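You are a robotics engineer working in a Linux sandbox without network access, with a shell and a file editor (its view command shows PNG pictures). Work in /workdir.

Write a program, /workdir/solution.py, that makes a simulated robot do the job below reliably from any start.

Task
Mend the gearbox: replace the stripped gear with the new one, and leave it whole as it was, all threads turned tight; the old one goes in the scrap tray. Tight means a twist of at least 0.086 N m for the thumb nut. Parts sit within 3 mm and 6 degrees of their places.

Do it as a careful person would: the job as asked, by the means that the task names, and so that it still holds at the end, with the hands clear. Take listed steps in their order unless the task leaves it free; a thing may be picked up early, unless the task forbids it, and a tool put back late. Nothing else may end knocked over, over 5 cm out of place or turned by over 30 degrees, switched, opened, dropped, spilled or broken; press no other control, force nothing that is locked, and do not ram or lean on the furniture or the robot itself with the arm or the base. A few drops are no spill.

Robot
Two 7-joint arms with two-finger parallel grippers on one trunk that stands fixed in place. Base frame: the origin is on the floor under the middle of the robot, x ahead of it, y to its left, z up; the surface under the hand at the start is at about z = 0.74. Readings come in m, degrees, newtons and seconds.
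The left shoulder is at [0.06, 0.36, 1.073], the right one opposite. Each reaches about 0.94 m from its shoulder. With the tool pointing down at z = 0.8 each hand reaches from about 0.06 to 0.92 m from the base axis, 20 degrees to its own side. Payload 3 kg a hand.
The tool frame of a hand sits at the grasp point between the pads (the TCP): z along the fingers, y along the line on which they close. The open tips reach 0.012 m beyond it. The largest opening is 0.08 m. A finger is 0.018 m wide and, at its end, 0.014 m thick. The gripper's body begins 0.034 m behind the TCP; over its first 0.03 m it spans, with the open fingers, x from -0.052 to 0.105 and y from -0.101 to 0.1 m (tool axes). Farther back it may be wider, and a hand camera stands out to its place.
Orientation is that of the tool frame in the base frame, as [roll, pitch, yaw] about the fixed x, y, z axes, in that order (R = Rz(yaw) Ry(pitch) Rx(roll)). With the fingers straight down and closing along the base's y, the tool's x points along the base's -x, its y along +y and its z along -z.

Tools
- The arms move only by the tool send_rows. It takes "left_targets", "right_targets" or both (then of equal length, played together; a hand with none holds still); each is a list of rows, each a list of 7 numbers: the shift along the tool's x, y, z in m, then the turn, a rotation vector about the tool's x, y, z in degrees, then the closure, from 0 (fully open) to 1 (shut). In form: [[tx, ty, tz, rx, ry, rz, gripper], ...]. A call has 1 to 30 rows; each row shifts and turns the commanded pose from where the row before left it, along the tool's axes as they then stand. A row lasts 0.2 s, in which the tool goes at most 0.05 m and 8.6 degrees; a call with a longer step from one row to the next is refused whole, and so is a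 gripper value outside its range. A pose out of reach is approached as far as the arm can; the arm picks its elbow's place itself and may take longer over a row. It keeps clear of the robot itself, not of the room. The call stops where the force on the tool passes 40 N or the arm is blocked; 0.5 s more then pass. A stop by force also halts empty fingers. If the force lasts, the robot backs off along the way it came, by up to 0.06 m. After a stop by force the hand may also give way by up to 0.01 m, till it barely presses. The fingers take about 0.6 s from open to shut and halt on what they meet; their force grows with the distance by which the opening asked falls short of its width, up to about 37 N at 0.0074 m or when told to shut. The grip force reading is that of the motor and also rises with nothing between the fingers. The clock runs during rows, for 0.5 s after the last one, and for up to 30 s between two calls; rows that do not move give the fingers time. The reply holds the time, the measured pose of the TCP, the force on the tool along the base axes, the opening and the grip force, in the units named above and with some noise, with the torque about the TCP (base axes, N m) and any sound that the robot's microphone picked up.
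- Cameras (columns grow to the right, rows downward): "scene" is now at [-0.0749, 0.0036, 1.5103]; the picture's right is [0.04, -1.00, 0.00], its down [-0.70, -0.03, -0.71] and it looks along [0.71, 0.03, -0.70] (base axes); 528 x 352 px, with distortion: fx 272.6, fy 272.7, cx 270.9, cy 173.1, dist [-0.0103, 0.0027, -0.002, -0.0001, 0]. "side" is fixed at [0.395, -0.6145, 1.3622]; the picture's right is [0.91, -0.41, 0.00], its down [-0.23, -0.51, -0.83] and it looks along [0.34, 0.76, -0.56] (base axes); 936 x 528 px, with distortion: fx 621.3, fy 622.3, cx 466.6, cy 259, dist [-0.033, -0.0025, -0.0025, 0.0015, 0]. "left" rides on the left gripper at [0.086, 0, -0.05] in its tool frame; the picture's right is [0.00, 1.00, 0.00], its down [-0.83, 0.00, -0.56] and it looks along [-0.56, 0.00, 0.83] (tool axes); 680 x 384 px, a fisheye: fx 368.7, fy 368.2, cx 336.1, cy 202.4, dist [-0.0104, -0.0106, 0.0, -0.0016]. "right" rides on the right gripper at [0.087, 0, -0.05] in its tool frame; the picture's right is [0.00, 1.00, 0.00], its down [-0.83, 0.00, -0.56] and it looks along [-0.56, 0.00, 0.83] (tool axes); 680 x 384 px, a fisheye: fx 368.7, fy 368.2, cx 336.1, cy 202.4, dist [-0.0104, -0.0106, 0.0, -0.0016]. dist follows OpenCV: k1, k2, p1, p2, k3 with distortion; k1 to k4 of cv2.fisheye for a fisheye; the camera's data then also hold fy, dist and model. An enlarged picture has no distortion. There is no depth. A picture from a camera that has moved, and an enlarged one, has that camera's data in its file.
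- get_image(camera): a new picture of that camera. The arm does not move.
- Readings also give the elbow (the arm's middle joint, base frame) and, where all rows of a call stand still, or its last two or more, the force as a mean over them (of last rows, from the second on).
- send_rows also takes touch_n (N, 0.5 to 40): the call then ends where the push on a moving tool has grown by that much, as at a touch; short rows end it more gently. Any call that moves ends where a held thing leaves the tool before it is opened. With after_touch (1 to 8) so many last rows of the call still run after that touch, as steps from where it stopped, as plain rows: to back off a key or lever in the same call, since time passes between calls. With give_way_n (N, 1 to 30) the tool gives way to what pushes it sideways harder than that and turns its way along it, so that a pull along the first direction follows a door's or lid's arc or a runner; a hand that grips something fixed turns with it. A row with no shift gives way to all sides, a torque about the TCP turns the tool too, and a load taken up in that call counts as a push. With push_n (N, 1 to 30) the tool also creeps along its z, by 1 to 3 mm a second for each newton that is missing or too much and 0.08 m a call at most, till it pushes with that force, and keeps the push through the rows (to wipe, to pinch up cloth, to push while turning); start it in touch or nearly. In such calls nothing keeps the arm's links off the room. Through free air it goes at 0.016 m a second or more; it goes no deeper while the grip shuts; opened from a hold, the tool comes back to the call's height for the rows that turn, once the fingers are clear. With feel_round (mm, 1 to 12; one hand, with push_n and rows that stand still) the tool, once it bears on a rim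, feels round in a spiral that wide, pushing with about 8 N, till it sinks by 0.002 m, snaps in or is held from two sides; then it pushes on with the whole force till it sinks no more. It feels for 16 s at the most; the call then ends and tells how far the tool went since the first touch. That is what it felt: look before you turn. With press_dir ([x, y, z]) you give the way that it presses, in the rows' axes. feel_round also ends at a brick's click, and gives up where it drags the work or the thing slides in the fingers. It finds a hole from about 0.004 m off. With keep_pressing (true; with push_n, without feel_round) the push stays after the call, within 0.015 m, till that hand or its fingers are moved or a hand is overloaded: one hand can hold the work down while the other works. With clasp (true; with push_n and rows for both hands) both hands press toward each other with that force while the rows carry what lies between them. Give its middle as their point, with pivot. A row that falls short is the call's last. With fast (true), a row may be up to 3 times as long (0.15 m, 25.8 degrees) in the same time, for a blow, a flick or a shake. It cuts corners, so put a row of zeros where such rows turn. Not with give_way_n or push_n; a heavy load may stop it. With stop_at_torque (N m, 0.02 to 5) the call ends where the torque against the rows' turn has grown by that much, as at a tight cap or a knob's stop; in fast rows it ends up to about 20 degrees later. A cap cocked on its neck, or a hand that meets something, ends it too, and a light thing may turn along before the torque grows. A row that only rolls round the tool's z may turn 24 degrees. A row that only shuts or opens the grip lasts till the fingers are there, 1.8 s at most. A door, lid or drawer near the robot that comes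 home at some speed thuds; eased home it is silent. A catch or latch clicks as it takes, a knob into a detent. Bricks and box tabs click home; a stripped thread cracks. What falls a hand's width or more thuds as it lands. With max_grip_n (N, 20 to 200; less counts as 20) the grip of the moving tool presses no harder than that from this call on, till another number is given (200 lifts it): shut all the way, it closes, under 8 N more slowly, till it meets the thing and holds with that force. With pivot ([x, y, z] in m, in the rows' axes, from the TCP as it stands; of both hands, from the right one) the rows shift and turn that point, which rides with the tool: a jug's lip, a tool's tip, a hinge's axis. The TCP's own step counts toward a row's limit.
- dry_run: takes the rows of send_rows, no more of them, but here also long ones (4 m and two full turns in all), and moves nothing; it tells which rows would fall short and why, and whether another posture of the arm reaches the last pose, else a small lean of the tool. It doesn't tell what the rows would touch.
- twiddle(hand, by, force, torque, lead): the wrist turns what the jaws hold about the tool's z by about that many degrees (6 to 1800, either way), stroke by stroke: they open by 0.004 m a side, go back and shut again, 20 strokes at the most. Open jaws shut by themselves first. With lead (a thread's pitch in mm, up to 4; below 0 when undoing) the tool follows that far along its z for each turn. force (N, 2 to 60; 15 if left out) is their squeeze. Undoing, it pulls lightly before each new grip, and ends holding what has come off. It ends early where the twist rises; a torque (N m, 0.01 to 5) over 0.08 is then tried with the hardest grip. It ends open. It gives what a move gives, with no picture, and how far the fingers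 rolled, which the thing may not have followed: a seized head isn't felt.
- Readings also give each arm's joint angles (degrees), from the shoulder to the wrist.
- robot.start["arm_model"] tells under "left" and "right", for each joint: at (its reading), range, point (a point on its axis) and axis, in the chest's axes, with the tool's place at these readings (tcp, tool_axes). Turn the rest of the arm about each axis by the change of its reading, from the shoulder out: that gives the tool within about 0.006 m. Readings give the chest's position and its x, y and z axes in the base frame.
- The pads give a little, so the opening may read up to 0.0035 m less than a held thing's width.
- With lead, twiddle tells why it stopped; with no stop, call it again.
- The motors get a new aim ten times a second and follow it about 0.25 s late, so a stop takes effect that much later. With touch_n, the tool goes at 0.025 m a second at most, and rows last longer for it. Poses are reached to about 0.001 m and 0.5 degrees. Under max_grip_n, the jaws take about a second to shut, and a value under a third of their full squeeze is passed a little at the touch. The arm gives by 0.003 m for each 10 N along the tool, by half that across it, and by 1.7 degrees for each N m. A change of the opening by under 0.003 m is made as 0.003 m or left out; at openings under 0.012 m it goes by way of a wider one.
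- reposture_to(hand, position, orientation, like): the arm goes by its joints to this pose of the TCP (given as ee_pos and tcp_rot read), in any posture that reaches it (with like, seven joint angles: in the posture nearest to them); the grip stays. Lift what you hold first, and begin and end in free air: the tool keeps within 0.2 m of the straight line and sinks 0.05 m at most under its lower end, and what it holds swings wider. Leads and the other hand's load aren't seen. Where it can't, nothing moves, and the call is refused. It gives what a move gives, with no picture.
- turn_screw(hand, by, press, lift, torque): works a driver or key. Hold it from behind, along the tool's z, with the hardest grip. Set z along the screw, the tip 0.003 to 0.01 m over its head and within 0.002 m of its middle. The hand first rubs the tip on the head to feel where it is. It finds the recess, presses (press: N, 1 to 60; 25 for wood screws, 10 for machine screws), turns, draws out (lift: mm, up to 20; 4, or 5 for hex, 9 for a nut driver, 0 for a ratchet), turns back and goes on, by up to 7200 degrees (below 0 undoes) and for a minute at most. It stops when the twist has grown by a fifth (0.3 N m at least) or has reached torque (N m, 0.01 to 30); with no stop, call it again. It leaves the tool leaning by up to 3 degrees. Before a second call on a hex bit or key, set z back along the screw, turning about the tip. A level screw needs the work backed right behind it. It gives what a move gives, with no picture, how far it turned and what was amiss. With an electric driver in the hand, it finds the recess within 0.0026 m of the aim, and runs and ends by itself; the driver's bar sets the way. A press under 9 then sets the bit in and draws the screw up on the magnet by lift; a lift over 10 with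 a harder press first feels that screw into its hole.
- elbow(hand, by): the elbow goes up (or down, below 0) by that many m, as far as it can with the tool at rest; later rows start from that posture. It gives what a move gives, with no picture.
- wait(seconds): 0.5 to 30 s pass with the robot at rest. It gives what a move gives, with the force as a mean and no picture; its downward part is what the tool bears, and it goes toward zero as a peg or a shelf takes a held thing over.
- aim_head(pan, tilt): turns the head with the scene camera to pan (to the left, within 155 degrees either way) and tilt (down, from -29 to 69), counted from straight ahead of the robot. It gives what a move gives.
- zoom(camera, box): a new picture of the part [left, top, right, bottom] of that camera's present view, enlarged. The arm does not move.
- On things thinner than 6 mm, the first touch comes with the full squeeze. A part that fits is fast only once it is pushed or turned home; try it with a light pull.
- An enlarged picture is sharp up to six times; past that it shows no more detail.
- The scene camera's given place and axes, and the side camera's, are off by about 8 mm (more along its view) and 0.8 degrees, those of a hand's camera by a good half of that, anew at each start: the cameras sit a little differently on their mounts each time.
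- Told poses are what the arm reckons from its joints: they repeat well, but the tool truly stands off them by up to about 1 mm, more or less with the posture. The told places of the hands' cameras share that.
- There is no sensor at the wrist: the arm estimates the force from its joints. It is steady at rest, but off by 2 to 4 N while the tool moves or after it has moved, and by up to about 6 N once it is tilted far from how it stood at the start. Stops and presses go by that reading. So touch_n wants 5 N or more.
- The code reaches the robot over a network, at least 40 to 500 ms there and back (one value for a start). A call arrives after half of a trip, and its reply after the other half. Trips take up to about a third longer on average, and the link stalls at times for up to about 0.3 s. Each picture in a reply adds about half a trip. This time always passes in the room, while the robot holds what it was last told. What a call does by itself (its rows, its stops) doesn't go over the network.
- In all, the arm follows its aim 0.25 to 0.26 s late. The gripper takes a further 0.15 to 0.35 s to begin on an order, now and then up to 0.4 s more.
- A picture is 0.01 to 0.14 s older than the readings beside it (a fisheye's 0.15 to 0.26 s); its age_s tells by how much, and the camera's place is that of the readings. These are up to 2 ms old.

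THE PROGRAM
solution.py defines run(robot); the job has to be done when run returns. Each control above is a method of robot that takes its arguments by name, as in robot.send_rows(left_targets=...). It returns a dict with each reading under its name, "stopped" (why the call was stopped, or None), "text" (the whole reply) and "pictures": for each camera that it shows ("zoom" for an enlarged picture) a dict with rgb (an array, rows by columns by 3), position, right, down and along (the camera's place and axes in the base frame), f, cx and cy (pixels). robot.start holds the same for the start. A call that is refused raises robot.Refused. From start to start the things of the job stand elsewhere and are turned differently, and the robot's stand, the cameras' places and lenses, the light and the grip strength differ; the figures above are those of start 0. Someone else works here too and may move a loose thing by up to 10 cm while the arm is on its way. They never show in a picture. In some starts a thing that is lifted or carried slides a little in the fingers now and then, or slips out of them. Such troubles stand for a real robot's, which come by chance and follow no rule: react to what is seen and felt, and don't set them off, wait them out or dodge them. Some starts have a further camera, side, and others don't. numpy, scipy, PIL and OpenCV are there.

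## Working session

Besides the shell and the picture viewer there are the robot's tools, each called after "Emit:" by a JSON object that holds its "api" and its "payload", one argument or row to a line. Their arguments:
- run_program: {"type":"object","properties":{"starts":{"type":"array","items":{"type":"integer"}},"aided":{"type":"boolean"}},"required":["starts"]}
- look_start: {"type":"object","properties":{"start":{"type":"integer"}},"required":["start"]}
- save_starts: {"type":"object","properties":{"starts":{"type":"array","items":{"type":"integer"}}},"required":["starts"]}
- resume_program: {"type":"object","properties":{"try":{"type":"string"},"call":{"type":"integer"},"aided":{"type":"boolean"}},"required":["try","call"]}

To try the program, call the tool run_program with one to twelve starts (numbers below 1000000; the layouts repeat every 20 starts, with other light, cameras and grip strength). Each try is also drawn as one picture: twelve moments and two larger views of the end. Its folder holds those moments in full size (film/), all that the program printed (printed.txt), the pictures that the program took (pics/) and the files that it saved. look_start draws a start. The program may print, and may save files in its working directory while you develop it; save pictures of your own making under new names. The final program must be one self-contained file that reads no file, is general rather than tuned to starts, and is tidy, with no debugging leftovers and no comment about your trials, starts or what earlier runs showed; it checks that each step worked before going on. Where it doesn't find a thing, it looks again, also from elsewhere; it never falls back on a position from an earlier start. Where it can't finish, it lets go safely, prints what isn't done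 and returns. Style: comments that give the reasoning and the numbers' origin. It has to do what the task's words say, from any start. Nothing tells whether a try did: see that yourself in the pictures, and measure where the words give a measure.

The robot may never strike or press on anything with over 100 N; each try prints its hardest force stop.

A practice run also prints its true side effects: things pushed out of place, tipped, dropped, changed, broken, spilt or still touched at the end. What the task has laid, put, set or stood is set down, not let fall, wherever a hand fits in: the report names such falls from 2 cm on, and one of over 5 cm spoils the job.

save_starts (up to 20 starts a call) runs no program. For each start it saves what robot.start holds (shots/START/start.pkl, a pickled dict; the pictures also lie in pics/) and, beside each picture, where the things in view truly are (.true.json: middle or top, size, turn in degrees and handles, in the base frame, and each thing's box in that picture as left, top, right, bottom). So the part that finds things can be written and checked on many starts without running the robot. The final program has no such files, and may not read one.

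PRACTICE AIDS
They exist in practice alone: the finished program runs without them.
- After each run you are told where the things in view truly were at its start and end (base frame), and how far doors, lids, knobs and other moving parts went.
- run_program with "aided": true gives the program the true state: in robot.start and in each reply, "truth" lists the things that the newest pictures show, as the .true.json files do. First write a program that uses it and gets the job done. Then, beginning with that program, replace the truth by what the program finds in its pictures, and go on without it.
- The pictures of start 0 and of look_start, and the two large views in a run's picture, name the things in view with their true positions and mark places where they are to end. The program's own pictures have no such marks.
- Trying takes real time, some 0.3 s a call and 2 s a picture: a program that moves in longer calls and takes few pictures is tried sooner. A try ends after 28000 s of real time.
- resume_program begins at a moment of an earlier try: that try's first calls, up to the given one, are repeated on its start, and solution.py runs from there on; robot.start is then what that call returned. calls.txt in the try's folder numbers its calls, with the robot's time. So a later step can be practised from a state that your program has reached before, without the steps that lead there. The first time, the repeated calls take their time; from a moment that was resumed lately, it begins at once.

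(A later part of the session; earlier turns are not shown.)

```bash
        # The last turn is left to twiddle, which measures the twist. It is tight once the torque
        # is reached again with hardly any further turn.
        for _ in range(8):
            arm.move(raised(xy, z))
            reply = arm.call("twiddle", hand=arm.name, by=360, force=15, lead=PITCH * 1000, torque=TIGHT_NM)
            arm.resync()
            arm.set_gap(arm.opening)
            if "torque asked" in (reply["stopped"] or "") and abs(reply["fingers rolled"]) < 30:
                return
        raise Setback("the thumb nut does not get tight")

    # The steps. Each returns whether it is done, and otherwise is called again.

    def find_shafts(self, spacer):
        """The spacer marks the output shaft, 0.021 from the middle; the idler's is 0.009 beyond it."""
        self.use(self.box.middle)
        if not self.inspect(spacer, self.box.middle, self.table + SPACER.seat, again=False):
            raise Setback("the spacer is not to be seen in the gearbox")
        side = np.sign((spacer.pose.middle - self.box.middle) @ self.box.axes[:, 0])
        for part, along in ((spacer, 0.021), (self.output, 0.021), (self.old, -0.009), (self.new, -0.009)):
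            self.mark_seat(part, self.on_box(side * along, 0, 0))
        return True

    def take_off(self, part):
        untouched = part.pose is part.seat
        self.locate(part)
        if untouched and part.on_axis and part is not self.cover:
            part.seat = Pose(raised(part.pose.middle, part.seat.middle[2]), self.box.axes)
        if part.foot > self.table + 0.02 or self.from_box(part.pose.middle) < 0.1:
            self.pick(part)     # one that has fallen clear of the gearbox may wait where it is
            self.park()
        return True

    def scrap(self, part):
        if self.tray is None:
            self.tray = next((tray for view in self.head_views()
                              if (tray := Survey(view, self.table + 0.015).tray()) is not None), None)
        if self.tray is None:
            raise Setback("the scrap tray is nowhere to be seen")
        self.locate(part, self.tray)
        # If it fell into the tray, it is set down there afresh, unless the fingers cannot get it.
        if distance(part.pose.middle, self.tray) < 0.07 and (self.scrapped or len(part.failed_grips) > 2):
            self.find_tray()
            if distance(part.pose.middle, self.tray) < 0.04 and part.foot < self.table + 0.012:
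                return True
        self.scrapped = False
        self.pick(part)
        for _ in range(3):
            if self.arm.shortfall(self.tray) or not self.grip.plain:
                break
            self.travel(self.tray, self.ceiling, self.work_yaw())
            self.find_tray()
            if distance(self.tray, self.arm.pos) < 0.015:
                self.set_down(self.tray, self.table + 0.004, self.work_yaw())
                self.scrapped = True
                return False    # the next call sees whether it is in
        self.park()
        return False

    def put_on(self, part):
        kind, seat = part.kind, part.seat.middle
        self.locate(part, seat)
        self.pick(part)
        arm = self.arm
        if not self.grip.plain or arm.shortfall(seat) > 0.01:
            self.park()     # to be taken afresh, or by the other arm
            return False
        home = self.table + kind.seat + kind.grip + THREAD * (kind is NUT)
        entry = self.table + kind.entry + kind.grip
        self.travel(seat, entry + 0.012, self.work_yaw())
        arm.feel(raised(seat, home - 0.004), expected=home)
        if arm.pos[2] > home + 0.002:
            arm.send([STILL] * 3, push_n=8, feel_round=4)
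        if arm.pos[2] > home + 0.002 and kind.toothed:  # rock the teeth into mesh
            arm.send([[0, 0, 0, 0, 0, turn] for turn in [3] * 4 + [-3] * 4], push_n=8)
        if arm.pos[2] > entry - 0.0015:
            raise Setback(f"the {part.name} does not go on")
        part.pose = Pose(raised(arm.pos, seat[2]), self.box.axes)
        if kind is NUT:
            self.screw()
        else:
            arm.open(kind.width + 0.012)
        # The task allows 3 mm; the touch is good to about 1.
        return abs(self.feel_top(part, part.pose.middle, 0.012)) < 0.002

    def free_hand(self):
        """After a setback: park what is held, or let go and rise."""
        if self.arm and self.arm.held:
            self.rise()
            self.park()
        elif self.arm and self.arm.aim[2] < self.ceiling - 0.003:
            self.arm.open(self.arm.opening + 0.008)
            self.rise()

    def persist(self, step, part):
        for _ in range(ROUNDS):
            try:
                self.free_hand()
                if step(part):
                    return
            except Setback as why:
                print(f"Setback: {why}.")
                self.arms[0].call("wait", seconds=2)    # for whatever has fallen to come to rest
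        raise Stuck(f"gave up on the {part.name}")

    def mend(self):
        steps = [(self.take_off, "take off", part) for part in (*self.nuts, self.cover)]
        steps += [(self.find_shafts, "find", self.spacer)]
        steps += [(self.take_off, "take off", part) for part in (self.spacer, self.output)]
        steps += [(self.scrap, "scrap", self.old)]
        steps += [(self.put_on, "put on", part)
                  for part in (self.new, self.output, self.spacer, self.cover, *self.nuts)]
        steps += [(self.scrap, "check on", self.old)]
        try:
            for arm in self.arms:
                arm.rest()
            self.find_gearbox()
            while steps:
                step, _, part = steps[0]
                self.persist(step, part)
                steps.pop(0)
            print("The gearbox is mended.")
        except (Setback, Stuck) as why:
            print(f"Stopped: {why}. Not done:", ", ".join(f"{verb} the {part.name}" for _, verb, part in steps))
        for _ in range(3):
            try:
                self.free_hand()
                self.retire()
                return
            except Setback as why:
                print(f"Setback: {why}.")


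def run(robot):
    Job(robot).mend()
E
python - <<'E'
def edit(f,pairs):
    s=open(f).read()
    for a,b in pairs:
        assert s.count(a)==1,(f,a,s.count(a)); s=s.replace(a,b)
    open(f,'w').write(s)
edit('/workdir/src/a_head.py',[('import dataclass, field','import dataclass, field, replace'),
('STROKE = 264 ','LEANS = (0, -14, -28, 10, 20, 30, 42, 53)   # beyond these, camera or body are lower than the tips\nSTROKE = 264 '),
('''distance(self.pose.middle, self.seat.middle) < 0.004
''','''distance(self.pose.middle, self.seat.middle) < 0.004

    def blocks(self):
        """A block round each drum: its middle, axes and half sizes."""
        kind, pose = self.kind, self.pose
        return [(pose.middle + (low + high - kind.height) / 2 * pose.axes[:, 2], pose.axes,
                 [*np.add(kind.stretch, radius), (high - low) / 2]) for low, high, radius, _ in kind.drums]
''')])
edit('/workdir/src/c_arm.py',[('''    def middle_yaw(''','''    def shortfall(self, place):
        """By how much the place is too near or too far for the upright hand."""
        return max(0, NEAR - self.stretch(place), self.stretch(place) - REACH)

    def middle_yaw(''')])
edit('/workdir/dev/hook.py',[("return p and '%s h","return p and p.middle is not None and '%s h"),
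("r.note('GRIP',part.name,round(o.yaw),o.lean,(o.place*1000).round(1),o.best_release())","g=o[0]; r.note('GRIP',part.name,g and 'yaw %.0f lean %s at %s play %s slant %s release %s'%(g.yaw,g.lean,(g.place*1000).round(),g.play,int(g.slanted),g.release()[0]),'room %.1f cpu %.1f'%(o[1]*1000,time.process_time()-t0))"),
("'tray',s.tray,","'tray',s.tray,'leaflet',_fmt(s.leaflet),"),
("'TRUE %s tilt %s'%(T[0]['centre'],T[0]['tilt'])","'TRUE %s y%.0f tilt %s'%(T[0]['centre'],T[0]['yaw'],T[0]['tilt'])"),
("        if name=='feel_top'","        if name=='drag_cover': r.note('DRAG',s.arm.pos)\n        if name=='set_down' and not s.grip.plain: r.note('DOWN',s.arm.pos,s.grip.release())\n        if name=='feel_top'"),
("'feel_top','find_gearbox')","'feel_top','find_gearbox','drag_cover','set_down')"),
("            s.n+=1;","            if s.t>s.cap: raise TimeoutError('cap')\n            s.n+=1;"),
("s.pics=[]; s.t=0","s.pics=[]; s.t=0; s.cap=1700")])
E
cat > dev/t12.py <<'E'
exec(open('dev/vis.py').read())
import json,re
out=[]
for d in sorted(glob.glob('runs/017_start*'))+['runs/016_start0','runs/016_start5']:
    f=sorted(glob.glob(d+'/pics/*_zoom.json'))[0]; j=json.load(open(f)); j['rgb']=np.asarray(Image.open(f[:-4]+'png').convert('RGB'))
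    l=[x for x in open(d+'/log.txt') if x.startswith('BOX')][0]; box=np.array(eval(re.search(r'\[.*?\]',l).group(0)))/1000; err=np.array([float(x) for x in re.search(r'head \[(.*?)\]',l).group(1).split()])
    S=Survey(View(j,err),.748); t0=time.time(); L=S.leaflet(raised(box,.74))
    T=[t for g in glob.glob('shots/%s/pics/*.true.json'%d.split('start')[1]) for t in (lambda q:q if isinstance(q,list) else list(q.values())[0])(json.load(open(g))) if isinstance(t,dict) and t.get('name')=='gearbox leaflet']
    print(d[5:],round(L.heading),round(float(distance(L.middle,box)),3),'%.1fs'%(time.time()-t0),T and (T[0]['yaw']+90,round(float((np.array(T[0]['centre'])-L.middle)@L.axes[:,0]),3)))
    im=np.clip(S.rgb*140,0,255).astype(np.uint8); im[np.abs((S.places-L.middle)@L.axes[:,0])<.002]=(255,0,0); out.append(np.ascontiguousarray(im.transpose(1,0,2)[::-1,::-1][:230,170:-200]))
sheet(out,4)
E
python dev/t12.py
```

```text
Traceback (most recent call last):
  File "/workdir/dev/t12.py", line 8, in <module>
    T=[t for g in glob.glob('shots/%s/pics/*.true.json'%d.split('start')[1]) for t in (lambda q:q if isinstance(q,list) else list(q.values())[0])(json.load(open(g))) if isinstance(t,dict) and t.get('name')=='gearbox leaflet']
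                                                                                      ~~~~~~~~~~~~~~~~~~~~~~~~~~~~~~~~~~~~~~~~~~~~~~~~~~~~~~~~~~~^^^^^^^^^^^^^^^^^^^^
TypeError: 'float' object is not iterable
```

View /workdir/m.png

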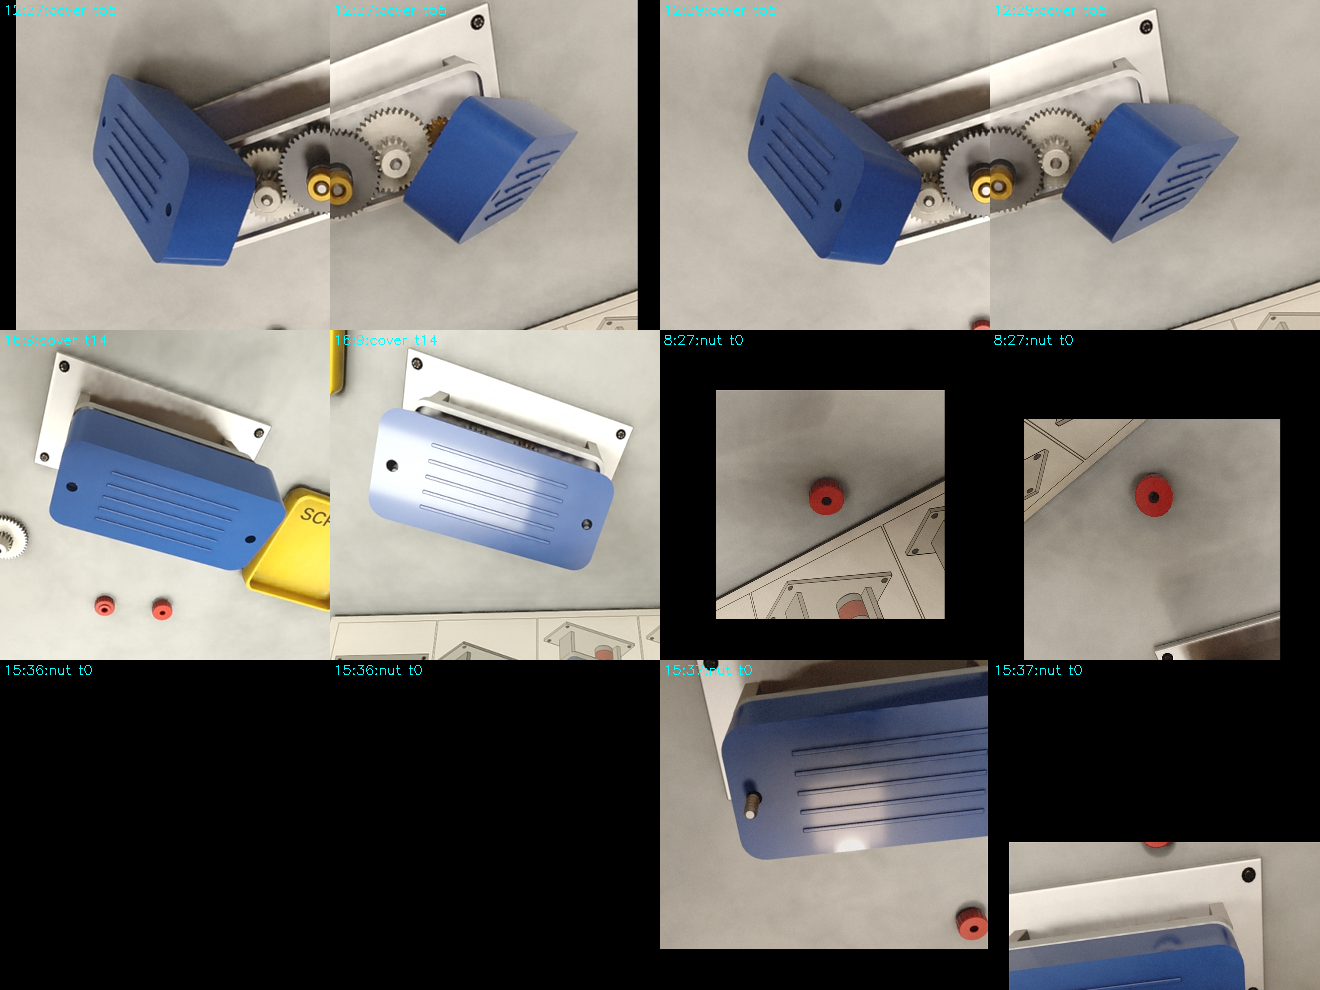

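```bash
cd /workdir && ls && wc -l src/*.py && cat mk.sh && cat src/a_head.py
```

```text
__pycache__
dev
m.png
m2.png
m_scene.png
m_sheet.png
mk.sh
pics
runs
shots
solution.py
src
src_v1
start0
summ.py
  190 src/a_head.py
   61 src/a_head_old.py
  236 src/aided1.py
  301 src/b_vision.py
  262 src/c_arm.py
  131 src/c_arm_old.py
  632 src/d_job.py
   36 src/plan.py
 1849 total
#!/bin/bash
# ./mk.sh -> final build; ./mk.sh dev [extra.py] -> with logging hook
cd /workdir; cat src/a_head.py src/b_vision.py src/c_arm.py src/d_job.py > solution.py
if [ -n "$1" ]; then cat dev/hook.py $2 >> solution.py; fi
python -m py_compile solution.py
"""Mend the gearbox: take it apart, swap the stripped gear for the new one, put it together.

The head camera tells roughly where things are. Before a part is gripped, a hand camera looks at
it from two opposite sides and its known outline is fitted to both pictures. Parts are set down
by touch, and each one that is put on is pressed with the fingertips to check its height. After a
setback the part is looked for afresh, and the step goes on from where it really lies.

Lengths are in m and angles in degrees. Sizes and heights are those of the gearbox's parts.
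"""
import math
from dataclasses import dataclass, field, replace
from functools import cached_property
from itertools import product

import cv2
import numpy as np
from scipy import ndimage
from scipy.optimize import least_squares, minimize
from scipy.spatial.transform import Rotation

TABLE_Z = 0.74      # as stated; a touch on the cover corrects it
UP = np.array([0.0, 0.0, 1.0])
TIP = 0.012         # how far the fingertips reach past the TCP
STUD_SPAN = 0.053   # from the gearbox's middle to each stud
STUD_TOP = 0.120    # over the table; nothing on the gearbox is higher
PITCH = 0.0008      # of the M5 studs
THREAD = 0.005      # how far a nut is screwed down after it has dropped over its stud
TRAVEL = 0.17       # TCP over the table: a gear that hangs 0.035 below it still clears the studs
LOOK = 0.16         # TCP over a part's top: the camera then sees 0.07 all round it
SPAN = 0.05         # how far from the expected place a close look searches
NEAR = 0.34         # from the shoulder, fingers down; the elbow is fully bent at about 0.3
REACH = 0.775       # and the arm is straight at about 0.8
LEANS = (0, -14, -28, 10, 20, 30, 42, 53)   # beyond these, camera or body are lower than the tips
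STROKE = 264        # one turn of a nut by the wrist: 11 rows of 24, within the joint's range
GRIP_N = 30
TIGHT_NM = 0.16     # the 0.086 asked for, with room for the noise of the wrist's torque
ROUNDS = 12         # attempts at one step; standing a tipped part up takes three or four

# Hue from and to, least and most saturation, once the table is balanced to grey.
COLOURS = {"red": (-14, 14, 0.3, 1), "brown": (18, 38, 0.4, 1), "brass": (30, 64, 0.35, 1),
           "yellow": (34, 58, 0.55, 1), "blue": (208, 240, 0.3, 1),
           "white": (-60, 300, 0, 0.25), "dark": (-60, 300, 0, 0.25)}


class Setback(Exception):
    """A step did not work; it may be tried again."""


class Stuck(Exception):
    """The job cannot be finished."""


def unit(angle):
    return np.array([math.cos(math.radians(angle)), math.sin(math.radians(angle))])


def bearing(offset):
    return math.degrees(math.atan2(offset[1], offset[0]))


def distance(a, b):
    """Between places, as seen from above."""
    return np.linalg.norm(np.asarray(a)[..., :2] - np.asarray(b)[..., :2], axis=-1)


def raised(place, z):
    return np.array([*place[:2], z])


def nearest(angle, to, period=360):
    """The angle, give or take whole periods, that is nearest to another."""
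    return to + (angle - to + period / 2) % period - period / 2


def turned(heading, tilt=0.0):
    """Axes whose z is tipped by tilt toward the heading."""
    return Rotation.from_euler("ZY", [heading, tilt], degrees=True).as_matrix()


def spun(vector):
    return Rotation.from_rotvec(vector, degrees=True).as_matrix()


def tool_axes(yaw, lean=0.0):
    """Fingers down. At yaw 0 the camera is on the robot's side; a lean above 0 raises it."""
    return turned(yaw, 180 + lean)


def ring(radius, middle, count):
    """Points of a level circle, and its directions there."""
    angles = np.linspace(0, 2 * np.pi, count, endpoint=False) + np.pi / count
    out = np.column_stack([np.cos(angles), np.sin(angles), 0 * angles])
    return radius * out + middle, np.cross(UP, out)


@dataclass(frozen=True)
class Kind:
    colour: str
    drums: tuple    # cylinders from the foot up: (from, to, radius, toothed)
    bore: float     # radius
    width: float    # between the fingers
    grip: float     # TCP over the foot: tips clear of the floor, or of the gear's disc
    seat: float     # foot over the table when in place
    entry: float    # foot over the table when the part meets its shaft or stud
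    doubt: tuple    # a fit that scores below is false, above it is sure; teeth score lower
    stretch: tuple = (0, 0)     # half of the straight sides that make a drum an oblong

    @property
    def height(self):
        return self.drums[-1][1]

    @property
    def toothed(self):
        return self.drums[0][3]

    @cached_property
    def hull(self):
        """Points round both ends of each drum, from the part's middle."""
        points = np.vstack([ring(radius, [0, 0, z - self.height / 2], 24)[0]
                            for *ends, radius, _ in self.drums for z in ends])
        return points + np.sign(points) * [*self.stretch, 0]

    @property
    def radius(self):
        return distance(self.hull, 0 * UP).max()

    def depth(self, axes):
        """How far the lowest point is under the middle."""
        return -(self.hull @ axes[2]).min()


KNOB = ((0, 0.002, 0.006, False), (0.002, 0.012, 0.0095, False))
SHELL = ((0, 0.034, 0.010, False),)
SLEEVE = ((0, 0.010, 0.0066, False),)
WHEEL = ((0, 0.008, 0.0214, True), (0.008, 0.017, 0.0078, False))
IDLER = ((0, 0.010, 0.0194, True), (0.010, 0.018, 0.0082, True), (0.018, 0.028, 0.0066, False))
NUT = Kind("red", KNOB, 0.003, 0.0185, 0.0145, 0.106, 0.120, (0.5, 0.74))
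COVER = Kind("blue", SHELL, 0.003, 0.0555, 0.026, 0.072, 0.089, (0.55, 0.75), (0.052, 0.018))
SPACER = Kind("brass", SLEEVE, 0.0037, 0.0127, 0.014, 0.092, 0.102, (0.55, 0.76))
OUTPUT = Kind("dark", WHEEL, 0.0033, 0.0146, 0.022, 0.075, 0.102, (0.58, 0.66))
OLD = Kind("brown", IDLER, 0.0027, 0.0136, 0.029, 0.065, 0.093, (0.5, 0.6))
NEW = Kind("white", IDLER, 0.0027, 0.0136, 0.029, 0.065, 0.093, (0.56, 0.65))


@dataclass
class Pose:
    middle: np.ndarray
    axes: np.ndarray = field(default_factory=lambda: np.eye(3))
    score: float = 0.0      # how well the pictures bear its edges out, up to 1
    weight: float = 0.0     # the same summed over the edges, so that explaining more counts

    @property
    def heading(self):
        return bearing(self.axes[:, 1]) - 90

    @property
    def tilt(self):
        return math.degrees(math.acos(np.clip(self.axes[2, 2], -1, 1)))

    @property
    def upright(self):
        return self.tilt < 6

    def flipped(self):
        return Pose(self.middle, self.axes * [1, -1, -1], self.score)


@dataclass(eq=False)
class Part:
    name: str
    kind: Kind
    pose: Pose = None       # where it was last seen or left
    seat: Pose = None       # its place in the gearbox
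    fallen: bool = False    # it left the fingers at that pose and has not been seen since
    failed_grips: list = field(default_factory=list)

    @property
    def foot(self):
        return self.pose.middle[2] - self.kind.depth(self.pose.axes)

    @property
    def on_axis(self):
        """Whether it is over or on its own shaft or stud."""
        return self.pose.upright and distance(self.pose.middle, self.seat.middle) < 0.004

    def blocks(self):
        """A block round each drum: its middle, axes and half sizes."""
        kind, pose = self.kind, self.pose
        return [(pose.middle + (low + high - kind.height) / 2 * pose.axes[:, 2], pose.axes,
                 [*np.add(kind.stretch, radius), (high - low) / 2]) for low, high, radius, _ in kind.drums]
```

```bash
cd /workdir && cat src/b_vision.py
```

```text
# Seeing


class View:
    """An enlarged picture, hence one without distortion, and where its camera stood."""

    def __init__(self, picture, correction):
        self.rgb = np.asarray(picture["rgb"], np.float32)
        self.eye = np.asarray(picture["position"], float) + correction
        self.focal = picture["f"]
        lens = [[self.focal, 0, picture["cx"]], [0, self.focal, picture["cy"]], [0, 0, 1]]
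        self.matrix = lens @ np.array([picture["right"], picture["down"], picture["along"]])
        # Most of what is pale in any picture is the grey table: it gives the colour cast.
        hsv = cv2.cvtColor(self.rgb, cv2.COLOR_RGB2HSV)
        pale = (hsv[..., 1] < 0.3) & (hsv[..., 2] > 50)
        self.grey = np.median(self.rgb[pale], 0) if pale.any() else np.full(3, 128, np.float32)

    def project(self, points):
        image = (points - self.eye) @ self.matrix.T
        return image[..., :2] / image[..., 2:]

    def sample(self, image, points):
        """The image's values at a grid of points of the room; 0 outside the picture."""
        return cv2.remap(image, self.project(points).astype(np.float32), None, cv2.INTER_LINEAR)


def coloured(balanced, colour):
    hue, saturation, _ = cv2.split(cv2.cvtColor(balanced, cv2.COLOR_RGB2HSV))
    hue = (hue + 60) % 360 - 60
    first, last, least, most = COLOURS[colour]
    return (hue >= first) & (hue <= last) & (saturation >= least) & (saturation <= most)


class Survey:
    """A wide view, redrawn as a map of the level plane at height z."""

    CELL = 0.002

    def __init__(self, view, z):
        x, y = np.meshgrid(np.arange(0.26, 1.0, self.CELL), np.arange(-0.7, 0.7, self.CELL))
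        self.places = np.dstack([x, y, np.full_like(x, z)])
        blurred = cv2.GaussianBlur(view.rgb, (0, 0), 0.7)
        self.rgb = view.sample(blurred, self.places) / view.grey
        self.light = self.rgb.mean(2)
        # The bare table is the largest even, grey patch. Its mottling and soft shadows change
        # the brightness by under 2 % a cell, the outline of a thing by far more.
        slope = ndimage.gaussian_gradient_magnitude(np.log(self.light + 0.2), 1)
        even = (slope < 0.022) & (self.light > 0.3) & coloured(self.rgb, "white")
        patches, _ = ndimage.label(ndimage.binary_opening(even, iterations=2))
        self.bare = patches == 1 + np.bincount(patches.ravel(), minlength=2)[1:].argmax()

    def mask(self, colour):
        mask = coloured(self.rgb, colour) & (self.light > 0.05) & ~self.bare
        if colour in ("white", "dark"):
            # These differ from the table around them in brightness alone.
            around = (ndimage.gaussian_filter(self.light * self.bare, 12)
                      / (ndimage.gaussian_filter(1.0 * self.bare, 12) + 1e-9))
            mask &= self.light > 1.06 * around if colour == "white" else self.light < 0.75 * around
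        return mask

    def blobs(self, colour, least, most):
        """Middles of the patches of that colour and area, each with the share of table round it."""
        patches, count = ndimage.label(ndimage.binary_fill_holes(self.mask(colour)))
        areas = np.bincount(patches.ravel(), minlength=count + 1) * self.CELL ** 2
        found = []
        for label in np.flatnonzero((areas > least) & (areas < most)):
            middle = self.places[patches == label].mean(0)
            gap = distance(self.places, middle) - math.sqrt(areas[label] / math.pi)
            found.append((middle, self.bare[(gap > 0.012) & (gap < 0.024)].mean()))
        return found

    def nuts_on_cover(self):
        """Two red spots a studs' span apart with blue between them, or None."""
        spots = [middle for middle, _ in self.blobs("red", 0.0001, 0.001)]
        blue = self.places[self.mask("blue")]
        for index, a in enumerate(spots):
            for b in spots[:index]:
                if abs(distance(a, b) - 2 * STUD_SPAN) < 0.012 and len(blue) and all(
                        distance(blue, a + share * (b - a)).min() < 0.004
                        for share in np.linspace(0.2, 0.8, 7)):
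                    return a, b
        return None

    def tray(self):
        """The middle of the yellow tray (0.1 square, so 0.01 m2), or None."""
        found = self.blobs("yellow", 0.008, 0.015)
        return max(found, key=lambda blob: blob[1])[0] if found else None

    def leaflet(self, box):
        """The foot of the leaflet behind the gearbox: the longest line at which the table ends."""
        ends = self.places[:, :-1][self.bare[:, :-1] & ~self.bare[:, 1:]] - box
        ends = ends[(ends[:, 0] > 0.05) & (np.abs(ends[:, 1]) < 0.25), :2]
        _, heading, gap = max(((np.abs(ends @ unit(heading) - gap) < 0.004).sum(), heading, gap)
                              for heading in range(-30, 31) for gap in np.arange(0.1, 0.4, 0.002))
        return Pose(box + gap * turned(heading)[:, 0], turned(heading))

    def candidates(self, kind):
        """Where a part of this kind may lie on the table, with the share of table round it."""
        area = 4 * np.prod(kind.hull.max(0)[:2]) * (1 if kind is COVER else math.pi / 4)
        return [blob for blob in self.blobs(kind.colour, 0.4 * area, 3 * area) if blob[1] > 0.2]


class Closeup(View):
    """A view from a hand's camera, some 0.2 m away, prepared for fitting outlines."""

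    def __init__(self, picture, correction, hand_axes):
        super().__init__(picture, correction)
        self.hand_axes = hand_axes
        self.mm = self.focal / 220
        # Each pixel gets its edge's direction, as a doubled angle so that dark-to-light and
        # light-to-dark count alike, and how jagged it is, which marks teeth. Both run from 0 at
        # the picture's grain (the median) to 1; the logarithm makes shadows matter little.
        image = cv2.GaussianBlur(np.log(self.rgb + 25), (0, 0), max(0.22 * self.mm, 1))
        dy, dx = np.gradient(image, axis=(0, 1))
        tensor = np.dstack([part.sum(2) for part in (dy * dy - dx * dx, -2 * dx * dy, dx * dx + dy * dy)])
        near, wide = (cv2.GaussianBlur(tensor, (0, 0), size * self.mm) for size in (0.22, 0.66))
        grain = 6 * np.median(near[..., 2]) + 0.00005
        jagged = wide[..., 2] - np.hypot(wide[..., 0], wide[..., 1])
        self.sharp = np.dstack([near[..., :2] / (near[..., 2:] + grain),
                                jagged / (jagged + grain + 0.2 * wide[..., 2])])
        self.soft = cv2.GaussianBlur(self.sharp, (0, 0), 0.55 * self.mm)

    def mask(self, kind):
        return coloured(cv2.GaussianBlur(self.rgb, (0, 0), 2) / self.grey, kind.colour)

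    def share_of(self, kind):
        """For each pixel, the share of the kind's colour within about the part's radius."""
        size = round(1400 * min(kind.radius, 0.02) * self.mm)
        return cv2.blur(self.mask(kind).astype(np.float32), (size, size))

    def agreement(self, image, edges, axes, middles):
        """For each place of the part's middle: how well the picture bears out its edges, up to 1."""
        points, lines = edges[0] @ axes.T, edges[1] @ axes.T
        placed = middles.mean(0) + points
        run = self.project(placed + 0.001 * lines) - self.project(placed)
        angle, plain = 2 * np.arctan2(run[:, 1], run[:, 0]), lines.any(1)
        wanted = np.column_stack([plain * np.cos(angle), plain * np.sin(angle), ~plain]).ravel()
        bases = ((middles - self.eye) @ self.matrix.T).astype(np.float32)
        steps = (points @ self.matrix.T).astype(np.float32)
        scores = []
        for some in np.array_split(bases, len(bases) // 500 + 1):
            u, v, w = (some[:, None, i] + steps[:, i] for i in range(3))
            scores.append(cv2.remap(image, u / w, v / w, cv2.INTER_LINEAR).reshape(len(some), -1) @ wanted)
        return np.concatenate(scores) / len(points)


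def line(start, end, count):
    direction = np.subtract(end, start) / math.dist(start, end)
    return np.linspace(start, end, count), np.tile(direction, (count, 1))


def outline(radius, z, stretch):
    """Points and directions round a drum; round an oblong, its straight sides too."""
    points, directions = ring(radius, [0, 0, z], 24 if any(stretch) else round(12 + 2500 * radius))
    edges = [(points + np.sign(points) * [*stretch, 0], directions)]
    if any(stretch):
        x, y = stretch
        for side in (-1, 1):
            edges += [line([-x, side * (y + radius), z], [x, side * (y + radius), z], 24),
                      line([side * (x + radius), -y, z], [side * (x + radius), y, z], 12)]
    return [np.vstack(part) for part in zip(*edges)]


def part_edges(kind, eye):
    """Points and directions (none for teeth) of the edges that the eye sees, in the part's axes."""
    foot, stretch = -kind.height / 2, [*kind.stretch, 0]
    if kind is COVER:   # the holes tell its top from its open side
        edges = [ring(kind.bore, [side * STUD_SPAN, 0, -foot], 24) for side in (-1, 1)]
    else:
        edges = [ring(kind.bore, [0, 0, z], 36) for z in (foot, -foot)]
    for low, high, radius, toothed in kind.drums:
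        for z in (low, high):
            points, directions = outline(radius, foot + z, kind.stretch)
            edges.append((points, directions * (not toothed)))
        if not toothed and high - low > 0.003:
            for side in (-90, 90):
                flank = raised(unit(bearing(eye) + side), 0)
                flank = radius * flank + np.sign(flank) * stretch + foot * UP
                edges.append(line(flank + (low + 0.001) * UP, flank + (high - 0.001) * UP, 7))
    points, directions = (np.vstack(part) for part in zip(*edges))
    # Leave out what is seen end on, and what is hidden: its line of sight enters the part.
    sights = (eye - points) / np.linalg.norm(eye - points, axis=1, keepdims=True)
    shown = np.abs((directions * sights).sum(1)) < 0.95
    rays = points[:, None] + np.arange(0.0005, 0.045, 0.001)[:, None] * sights[:, None]
    spread, level = distance(rays, np.clip(rays, np.negative(stretch), stretch)), rays[..., 2] - foot
    for low, high, radius, _ in kind.drums:
        shown &= ~((spread < radius - 0.0002) & (level > low) & (level < high)).any(1)
    return points[shown], directions[shown]


def refine(views, kind, pose, tumbled):
    """Polish a pose; its tilt is free only if the part may have tumbled, its height in two views."""
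    edges = [part_edges(kind, (view.eye - pose.middle) @ pose.axes) for view in views]
    # First steps in place, turn and scale. The scale is free by 4 %, as the camera's distance is
    # only known to some 8 mm.
    turn = 0.1 / kind.radius
    steps = np.array([0.001, 0.001, 0.001 * (len(views) > 1),
                      turn * tumbled, turn * tumbled, turn * (kind is COVER), 0.015])
    steps = np.diag(steps)[steps > 0]

    def cost(values, sharp):
        change = values @ steps
        axes = pose.axes @ spun(change[3:6]) * (1 + np.clip(change[6], -0.04, 0.04))
        return -np.mean([view.agreement(view.sharp if sharp else view.soft, edge, axes,
                                        pose.middle + change[None, :3])
                         for view, edge in zip(views, edges)])

    values = np.zeros(len(steps))
    for sharp, size in ((False, 1.0), (True, 0.3)):
        simplex = np.vstack([values, values + size * np.eye(len(steps))])
        best = minimize(cost, values, (sharp,), "Nelder-Mead",
                        options={"initial_simplex": simplex, "xatol": 0.03, "fatol": 0.002})
        values = best.x
    change, count = values @ steps, np.mean([len(points) for points, _ in edges])
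    # Edges placed at random on a part agree by about 0.3.
    return Pose(pose.middle + change[:3], pose.axes @ spun(change[3:6]), -best.fun, (-best.fun - 0.3) * count)


def search(views, kind, xy, floors, taken, attitudes):
    """For each attitude and floor, the place near xy that the views bear out best; best first.

    Places that other parts have taken are left out.
    """
    offsets = np.arange(-SPAN, SPAN, 0.001 if len(attitudes) < 3 else 0.0015)
    grid = np.dstack(np.meshgrid(xy[0] + offsets, xy[1] + offsets))
    shares = [view.share_of(kind) for view in views]
    found = []
    for axes in attitudes:
        edges = [part_edges(kind, (view.eye - raised(xy, np.mean(floors))) @ axes) for view in views]
        for floor in floors:
            middles = np.dstack([grid, np.full(grid.shape[:2], floor + kind.depth(axes))])
            likely = [view.sample(share, middles) > 0.25 for view, share in zip(views, shares)]
            likely += [np.linalg.norm(middles - place, axis=2) > 0.007 for place in taken]
            middles = middles[np.all(likely, 0)]
            if len(middles):
                scores = np.mean([view.agreement(view.soft, edge, axes, middles)
                                  for view, edge in zip(views, edges)], 0)
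                found.append(Pose(middles[scores.argmax()], axes, scores.max()))
    return sorted(found, key=lambda pose: -pose.score)


def silhouettes(views, start):
    """Poses of the cover whose outline matches the largest blue patch of each view; best first."""
    directions = ring(1, 0, 24)[0][:, :2].T
    extents = []
    for view in views:
        patches, _ = ndimage.label(ndimage.binary_opening(view.mask(COVER), iterations=2))
        pixels = np.argwhere(patches == 1 + np.bincount(patches.ravel(), minlength=2)[1:].argmax())[:, ::-1]
        if len(pixels) < 500 * view.mm ** 2:
            return []
        outer = pixels[(pixels @ directions).argmax(0)]
        cut = ((outer < 4) | (outer > np.array(patches.shape[::-1]) - 5)).any(1)    # by the picture's edge
        extents.append(((pixels @ directions).max(0), cut))

    def misfit(values, axes):
        hull = start + values[:3] / 1000 + COVER.hull @ (axes @ spun(values[3:])).T
        misses = []
        for view, (extent, cut) in zip(views, extents):
            miss = ((view.project(hull) @ directions).max(0) - extent) / view.mm
            misses.append(np.where(cut, np.minimum(miss, 0), miss))
        return np.concatenate(misses)

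    found = []
    for heading, tilt, roll in product(range(0, 180, 45), (-50, 0, 50), (0, 60, 120)):
        axes = turned(heading, tilt) @ spun([roll, 0, 0])
        best = least_squares(misfit, np.zeros(6), args=(axes,), loss="soft_l1", max_nfev=25)
        found.append(Pose(start + best.x[:3] / 1000, axes @ spun(best.x[3:]), -best.cost))
    return sorted(found, key=lambda pose: -pose.score)


def best_of(views, kind, poses, tumbled):
    """Refine the poses and take the best. A nut's or the cover's outline is the same either way up."""
    poses += [pose.flipped() for pose in poses[:3] if kind in (NUT, COVER)]
    return max((refine(views, kind, pose, tumbled) for pose in poses),
               key=lambda pose: pose.weight, default=Pose(None))


def fit_standing(view, kind, xy, floor, taken):
    """The pose of a part that stands on the floor."""
    attitudes = [turned(heading) for heading in range(0, 180 if kind is COVER else 1, 4)]
    return best_of([view], kind, search([view], kind, xy, [floor], taken, attitudes)[:2], False)


def fit_tumbled(views, kind, xy, floors, taken):
    """The pose of a part that may lie any way up."""
    if kind is COVER:
        return best_of(views, kind, silhouettes(views, raised(xy, np.mean(floors)))[:3], True)
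    # 18 degrees apart, which is near enough for refine() to get from one to the truth.
    attitudes = [turned(heading, tilt) for tilt in range(0, 181, 18) for heading in np.linspace(
        0, 360, max(1, round(20 * math.sin(math.radians(tilt)))), endpoint=False)]
    return best_of(views, kind, search(views, kind, xy, floors, taken, attitudes)[:8], True)


def crossing(views, places):
    """Where the lines of sight to these places pass nearest to each other, and how near."""
    a, b = (place - view.eye for view, place in zip(views, places))
    along = np.linalg.lstsq(np.column_stack([a, -b]), views[1].eye - views[0].eye, rcond=None)[0]
    a, b = views[0].eye + along[0] * a, views[1].eye + along[1] * b
    return (a + b) / 2, math.dist(a, b)
```

```bash
cd /workdir && cat src/c_arm.py
```

```text
# Moving


STILL = [0.0] * 6


class Arm:
    """One arm. Rows count from the commanded pose, so that pose is kept track of here."""

    def __init__(self, robot, readings, name):
        self.robot, self.readings, self.name = robot, readings, name
        self.side = 1 if name == "right" else -1
        self.shoulder = np.array([0.06, -0.36 * self.side])
        self.held = None            # the part in the fingers
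        self.held_width = 0.0
        self.camera_error = None    # in tool axes, once measured
        self.rest_joints = None
        self.closure = 0.0
        self.resync()

    def read(self, key):
        return np.array(self.readings[f"{self.name}_{key}"], float)

    @property
    def pos(self):
        return self.read("ee_pos")

    @property
    def axes(self):
        return Rotation.from_euler("xyz", self.read("tcp_rot"), degrees=True).as_matrix()

    @property
    def opening(self):
        return float(self.read("opening"))

    def stretch(self, place):
        return distance(place, self.shoulder)

    def shortfall(self, place):
        """By how much the place is too near or too far for the upright hand."""
        return max(0, NEAR - self.stretch(place), self.stretch(place) - REACH)

    def middle_yaw(self, place):
        """Mid-range of the wrist joint (-209 to 119) over the place; 139 either way is safe."""
        return bearing(place[:2] - self.shoulder) + 45 * self.side

    def resync(self):
        self.aim, self.aim_axes = self.pos, self.axes

    def aim_angles(self):
        yaw = bearing(self.aim_axes[:, 1]) - 90
        return nearest(yaw, self.middle_yaw(self.aim)), math.degrees(math.asin(self.aim_axes[2, 0]))

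    def call(self, tool, **args):
        try:
            reply = getattr(self.robot, tool)(**args)
        except self.robot.Refused as why:
            self.resync()
            raise Setback(f"{tool} was refused: {why}") from why
        self.readings.update(reply)
        return reply

    def send(self, rows, **options):
        """Play rows of shift, turn and, if given, closure. Return why they were stopped, or None."""
        # The robot rounds to 0.1 mm and 0.1 degree. Rounding the running sums keeps that from
        # adding up, which matters for a thread's lead of 0.05 mm a row.
        grain = np.array([0.0001] * 3 + [0.1] * 3)
        steps = np.diff(np.round(np.cumsum([STILL] + [row[:6] for row in rows], 0) / grain), axis=0) * grain
        for first in range(0, len(rows), 30):
            batch, before = [], self.aim
            for row, step in zip(rows[first:first + 30], steps[first:]):
                self.closure = row[6] if len(row) > 6 else self.closure
                batch.append([*step.round(4).tolist(), float(self.closure)])
                self.aim = self.aim + self.aim_axes @ step[:3]
                self.aim_axes = self.aim_axes @ spun(step[3:])
            stop = self.call("send_rows", **{f"{self.name}_targets": batch}, **options)["stopped"]
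            lost = self.held and (self.opening < self.held_width - 0.004 or "left the tool" in (stop or ""))
            if stop and "touch_n" in options and not lost:
                way = self.aim - before     # touches are only sought along straight lines
                self.aim = before + way * ((self.pos - before) @ way) / (way @ way + 1e-12)
            elif stop:
                self.resync()
            elif "push_n" in options:
                self.aim[2] = self.pos[2] - 0.0003 * options["push_n"]  # the arm's give
            if lost:
                part, self.held = self.held, None
                part.pose, part.fallen = Pose(self.pos, part.pose.axes), True
                raise Setback(f"the {part.name} has slipped out of the fingers")
            if stop:
                return stop
        return None

    def must(self, rows, **options):
        """Play rows that nothing should stop."""
        stop = self.send(rows, **options)
        if stop:
            raise Setback(f"the {self.name} arm was stopped: {stop}")

    def path(self, places, step, yaw=None, lean=None):
        """Rows along straight legs through the places; the first leg also takes the turn."""
        yaw0, lean0 = self.aim_angles()
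        yaw, lean = yaw0 if yaw is None else yaw, lean0 if lean is None else lean
        rest = Rotation.from_matrix(tool_axes(yaw0, lean0).T @ self.aim_axes).as_rotvec(degrees=True)
        turn = math.hypot(yaw - yaw0, lean - lean0) + np.linalg.norm(rest)
        rows, here, axes = [], self.aim, self.aim_axes
        for place in places:
            shift = np.asarray(place, float) - here
            count = max(1, math.ceil(np.linalg.norm(shift) / step), math.ceil(turn / 8.3))
            for share in np.arange(1, count + 1) / count:
                left = 1 - share if turn else 0.0
                after = tool_axes(yaw + left * (yaw0 - yaw), lean + left * (lean0 - lean)) @ spun(left * rest)
                rows.append([*axes.T @ shift / count,
                             *Rotation.from_matrix(axes.T @ after).as_rotvec(degrees=True)])
                axes = after
            here, turn = here + shift, 0.0
        return rows

    def move(self, *places, yaw=None, lean=None):
        """Go through free air, more slowly with a part in the fingers."""
        self.must(self.path(places, 0.025 if self.held else 0.04, yaw, lean))
        if np.linalg.norm(self.pos - self.aim) > 0.003:
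            self.resync()

    def rest(self):
        """Go aside, always in the same posture: left to itself the elbow wanders into the view."""
        self.move([0.3, -0.65 * self.side, 1.08], yaw=0, lean=0)
        joints = self.read("joint angles")
        if self.rest_joints is None:
            self.rest_joints = joints
        elif np.abs(joints - self.rest_joints).max() > 10:
            self.call("reposture_to", hand=self.name, position=self.pos.tolist(),
                      orientation=self.read("tcp_rot").tolist(), like=self.rest_joints.tolist())
            self.resync()

    def feel(self, place, force=6, expected=None):
        """Feel the way straight to the place. Return whether something is in the way.

        The force is only estimated, so a stop counts as a touch at the height at which one is
        expected, or when the hand gets no further at the next go.
        """
        for _ in range(8):
            before = self.pos
            if not self.send(self.path([place], 0.004), touch_n=force):
                return False
            if math.dist(before, self.pos) < 0.0008 or (expected and abs(self.pos[2] - expected) < 0.0015):
                break
        return True

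    def roll(self, yaw):
        """Rows that turn the upright hand on the spot; such rows may take 24 degrees each."""
        turn = self.aim_angles()[0] - yaw
        count = math.ceil(abs(turn) / 23.8)
        return [[0, 0, 0, 0, 0, turn / count] for _ in range(count)]

    def set_gap(self, gap):
        """Have the fingers take this opening with the next rows."""
        self.held, self.closure = None, float(np.clip(1 - gap / 0.08, 0, 1))

    def open(self, gap):
        self.set_gap(gap)
        self.send([STILL])

    def take(self, part, least, most):
        """Shut the fingers. Return whether, by their opening, they have the part."""
        self.send([[*STILL, 1]], max_grip_n=GRIP_N)
        if least < self.opening < most:
            self.held, self.held_width = part, self.opening
        return self.held is part

    def view(self, target, half):
        """An enlarged picture of what lies within about `half` of the target."""
        camera = self.robot.start["pictures"][self.name]
        # The camera sits at (0.087, 0, -0.05) in the tool frame and is a fisheye: an angle off
        # its axis is a distance from the picture's centre.
        offset = self.axes.T @ (target - self.pos) - [0.087, 0, -0.05]
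        *aside, ahead = np.array([[0, 1, 0], [-0.83, 0, -0.56], [-0.56, 0, 0.83]]) @ offset
        centre = [camera["cx"], camera["cy"]] + (camera["f"] * math.atan2(math.hypot(*aside), ahead)
                                                 * unit(bearing(aside)))
        size = np.array(camera["rgb"].shape[1::-1])
        radius = int(min(camera["f"] * half / np.linalg.norm(offset), size.min() // 2))
        column, row = (int(value) for value in np.clip(centre, radius, size - radius))
        reply = self.call("zoom", camera=self.name,
                          box=[column - radius, row - radius, column + radius, row + radius])
        error = np.zeros(3) if self.camera_error is None else self.camera_error
        return Closeup(reply["pictures"]["zoom"], self.axes @ error, self.axes)


def hand_outline(gap):
    """Points on the hand, in tool axes: fingers, body, the box and the camera on it, and wrist."""
    points = [(x, side * (gap / 2 + y), z) for x in (-0.009, 0, 0.009) for side in (-1, 1)
              for y, z in ((0, TIP), (0.007, TIP), (0.014, TIP), (0.014, -0.006), (0.026, -0.022))]
    points += [(x, y, z) for y in np.linspace(-0.1, 0.1, 21)
               for x, z in ((-0.019, -0.034), (0, -0.034), (0.019, -0.034), (-0.03, -0.09), (0.03, -0.09))]
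    points += [(x, y, z) for y in (-0.016, -0.005, 0.005, 0.016)
               for x, z in ((-0.03, -0.046), (-0.041, -0.046), (-0.052, -0.046), (-0.052, -0.081))]
    points += [(x, y, z) for y in (-0.012, -0.004, 0.004, 0.012)
               for x, z in ((0.109, -0.069), (0.102, -0.06), (0.095, -0.05), (0.084, -0.056),
                            (0.073, -0.062), (0.06, -0.078), (0.045, -0.085))]
    return np.vstack([points, ring(0.055, [0, 0, -0.14], 12)[0], ring(0.06, [0, 0, -0.2], 12)[0]])


def hand_depth(lean):
    """How far the hand's lowest point is under the TCP: a fingertip, the box or the camera."""
    sin, cos = math.sin(math.radians(lean)), math.cos(math.radians(lean))
    return max(z * cos - x * sin for x, z in ((-0.009, TIP), (0.009, TIP), (-0.052, -0.046), (0.095, -0.05)))


def gaps(points, blocks):
    """How near the points come to each block, given as middle, axes and half sizes; below 0 is inside."""
    points = np.reshape(points, (-1, 3))
    return np.array([(np.abs((points - middle) @ axes) - half).max(1).min() for middle, axes, half in blocks])


@dataclass
class Grip:
    """A way to hold a part that lies at a pose."""
    kind: Kind
    pose: Pose
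    place: np.ndarray       # of the TCP
    yaw: float
    lean: float
    width: float            # of the part, between the fingers
    play: float = 0.021     # by how much the fingers are wider open than that
    slanted: bool = False   # the hand comes and goes along its fingers rather than vertically

    @property
    def way_out(self):
        return -tool_axes(self.yaw, self.lean)[:, 2] if self.slanted else UP

    @property
    def plain(self):
        """Whether hand and part are upright and in line, as they have to be to put it on."""
        return self.pose.upright and not self.lean and distance(self.place, self.pose.middle) < 0.003

    def held(self, yaw, lean):
        """The part's pose, counted from the TCP, when the hand has these angles."""
        turn = tool_axes(yaw, lean) @ tool_axes(self.yaw, self.lean).T
        return Pose(turn @ (self.pose.middle - self.place), turn @ self.pose.axes)

    def height(self, lean):
        """The TCP over the floor when the part touches it."""
        held = self.held(self.yaw, lean)
        return self.kind.depth(held.axes) - held.middle[2]

    def release(self):
        """The lean at which to stand the part down, and a cost for its tilt and its fall then.

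        Beyond 53 degrees the hand meets the floor before a small part does. One degree of tilt
        counts as a quarter of a mm of fall.
        """
        costs = {lean: (self.held(self.yaw, lean).tilt / 4000 + max(0, hand_depth(lean) - self.height(lean)))
                 for lean in (self.lean, *range(-28, 66, 3))}
        return min(costs.items(), key=lambda item: item[1])

    def sweep(self):
        """Points that the hand passes through on its way to the part."""
        steps = [back * self.way_out + up * UP for back, up in
                 ((0, 0), (0.015, 0), (0.03, 0), (0.05, 0), (0.05, 0.025), (0.05, 0.05), (0.05, 0.08))]
        hand = hand_outline(self.width + self.play) @ tool_axes(self.yaw, self.lean).T
        return self.place + hand + np.array(steps)[:, None]
```

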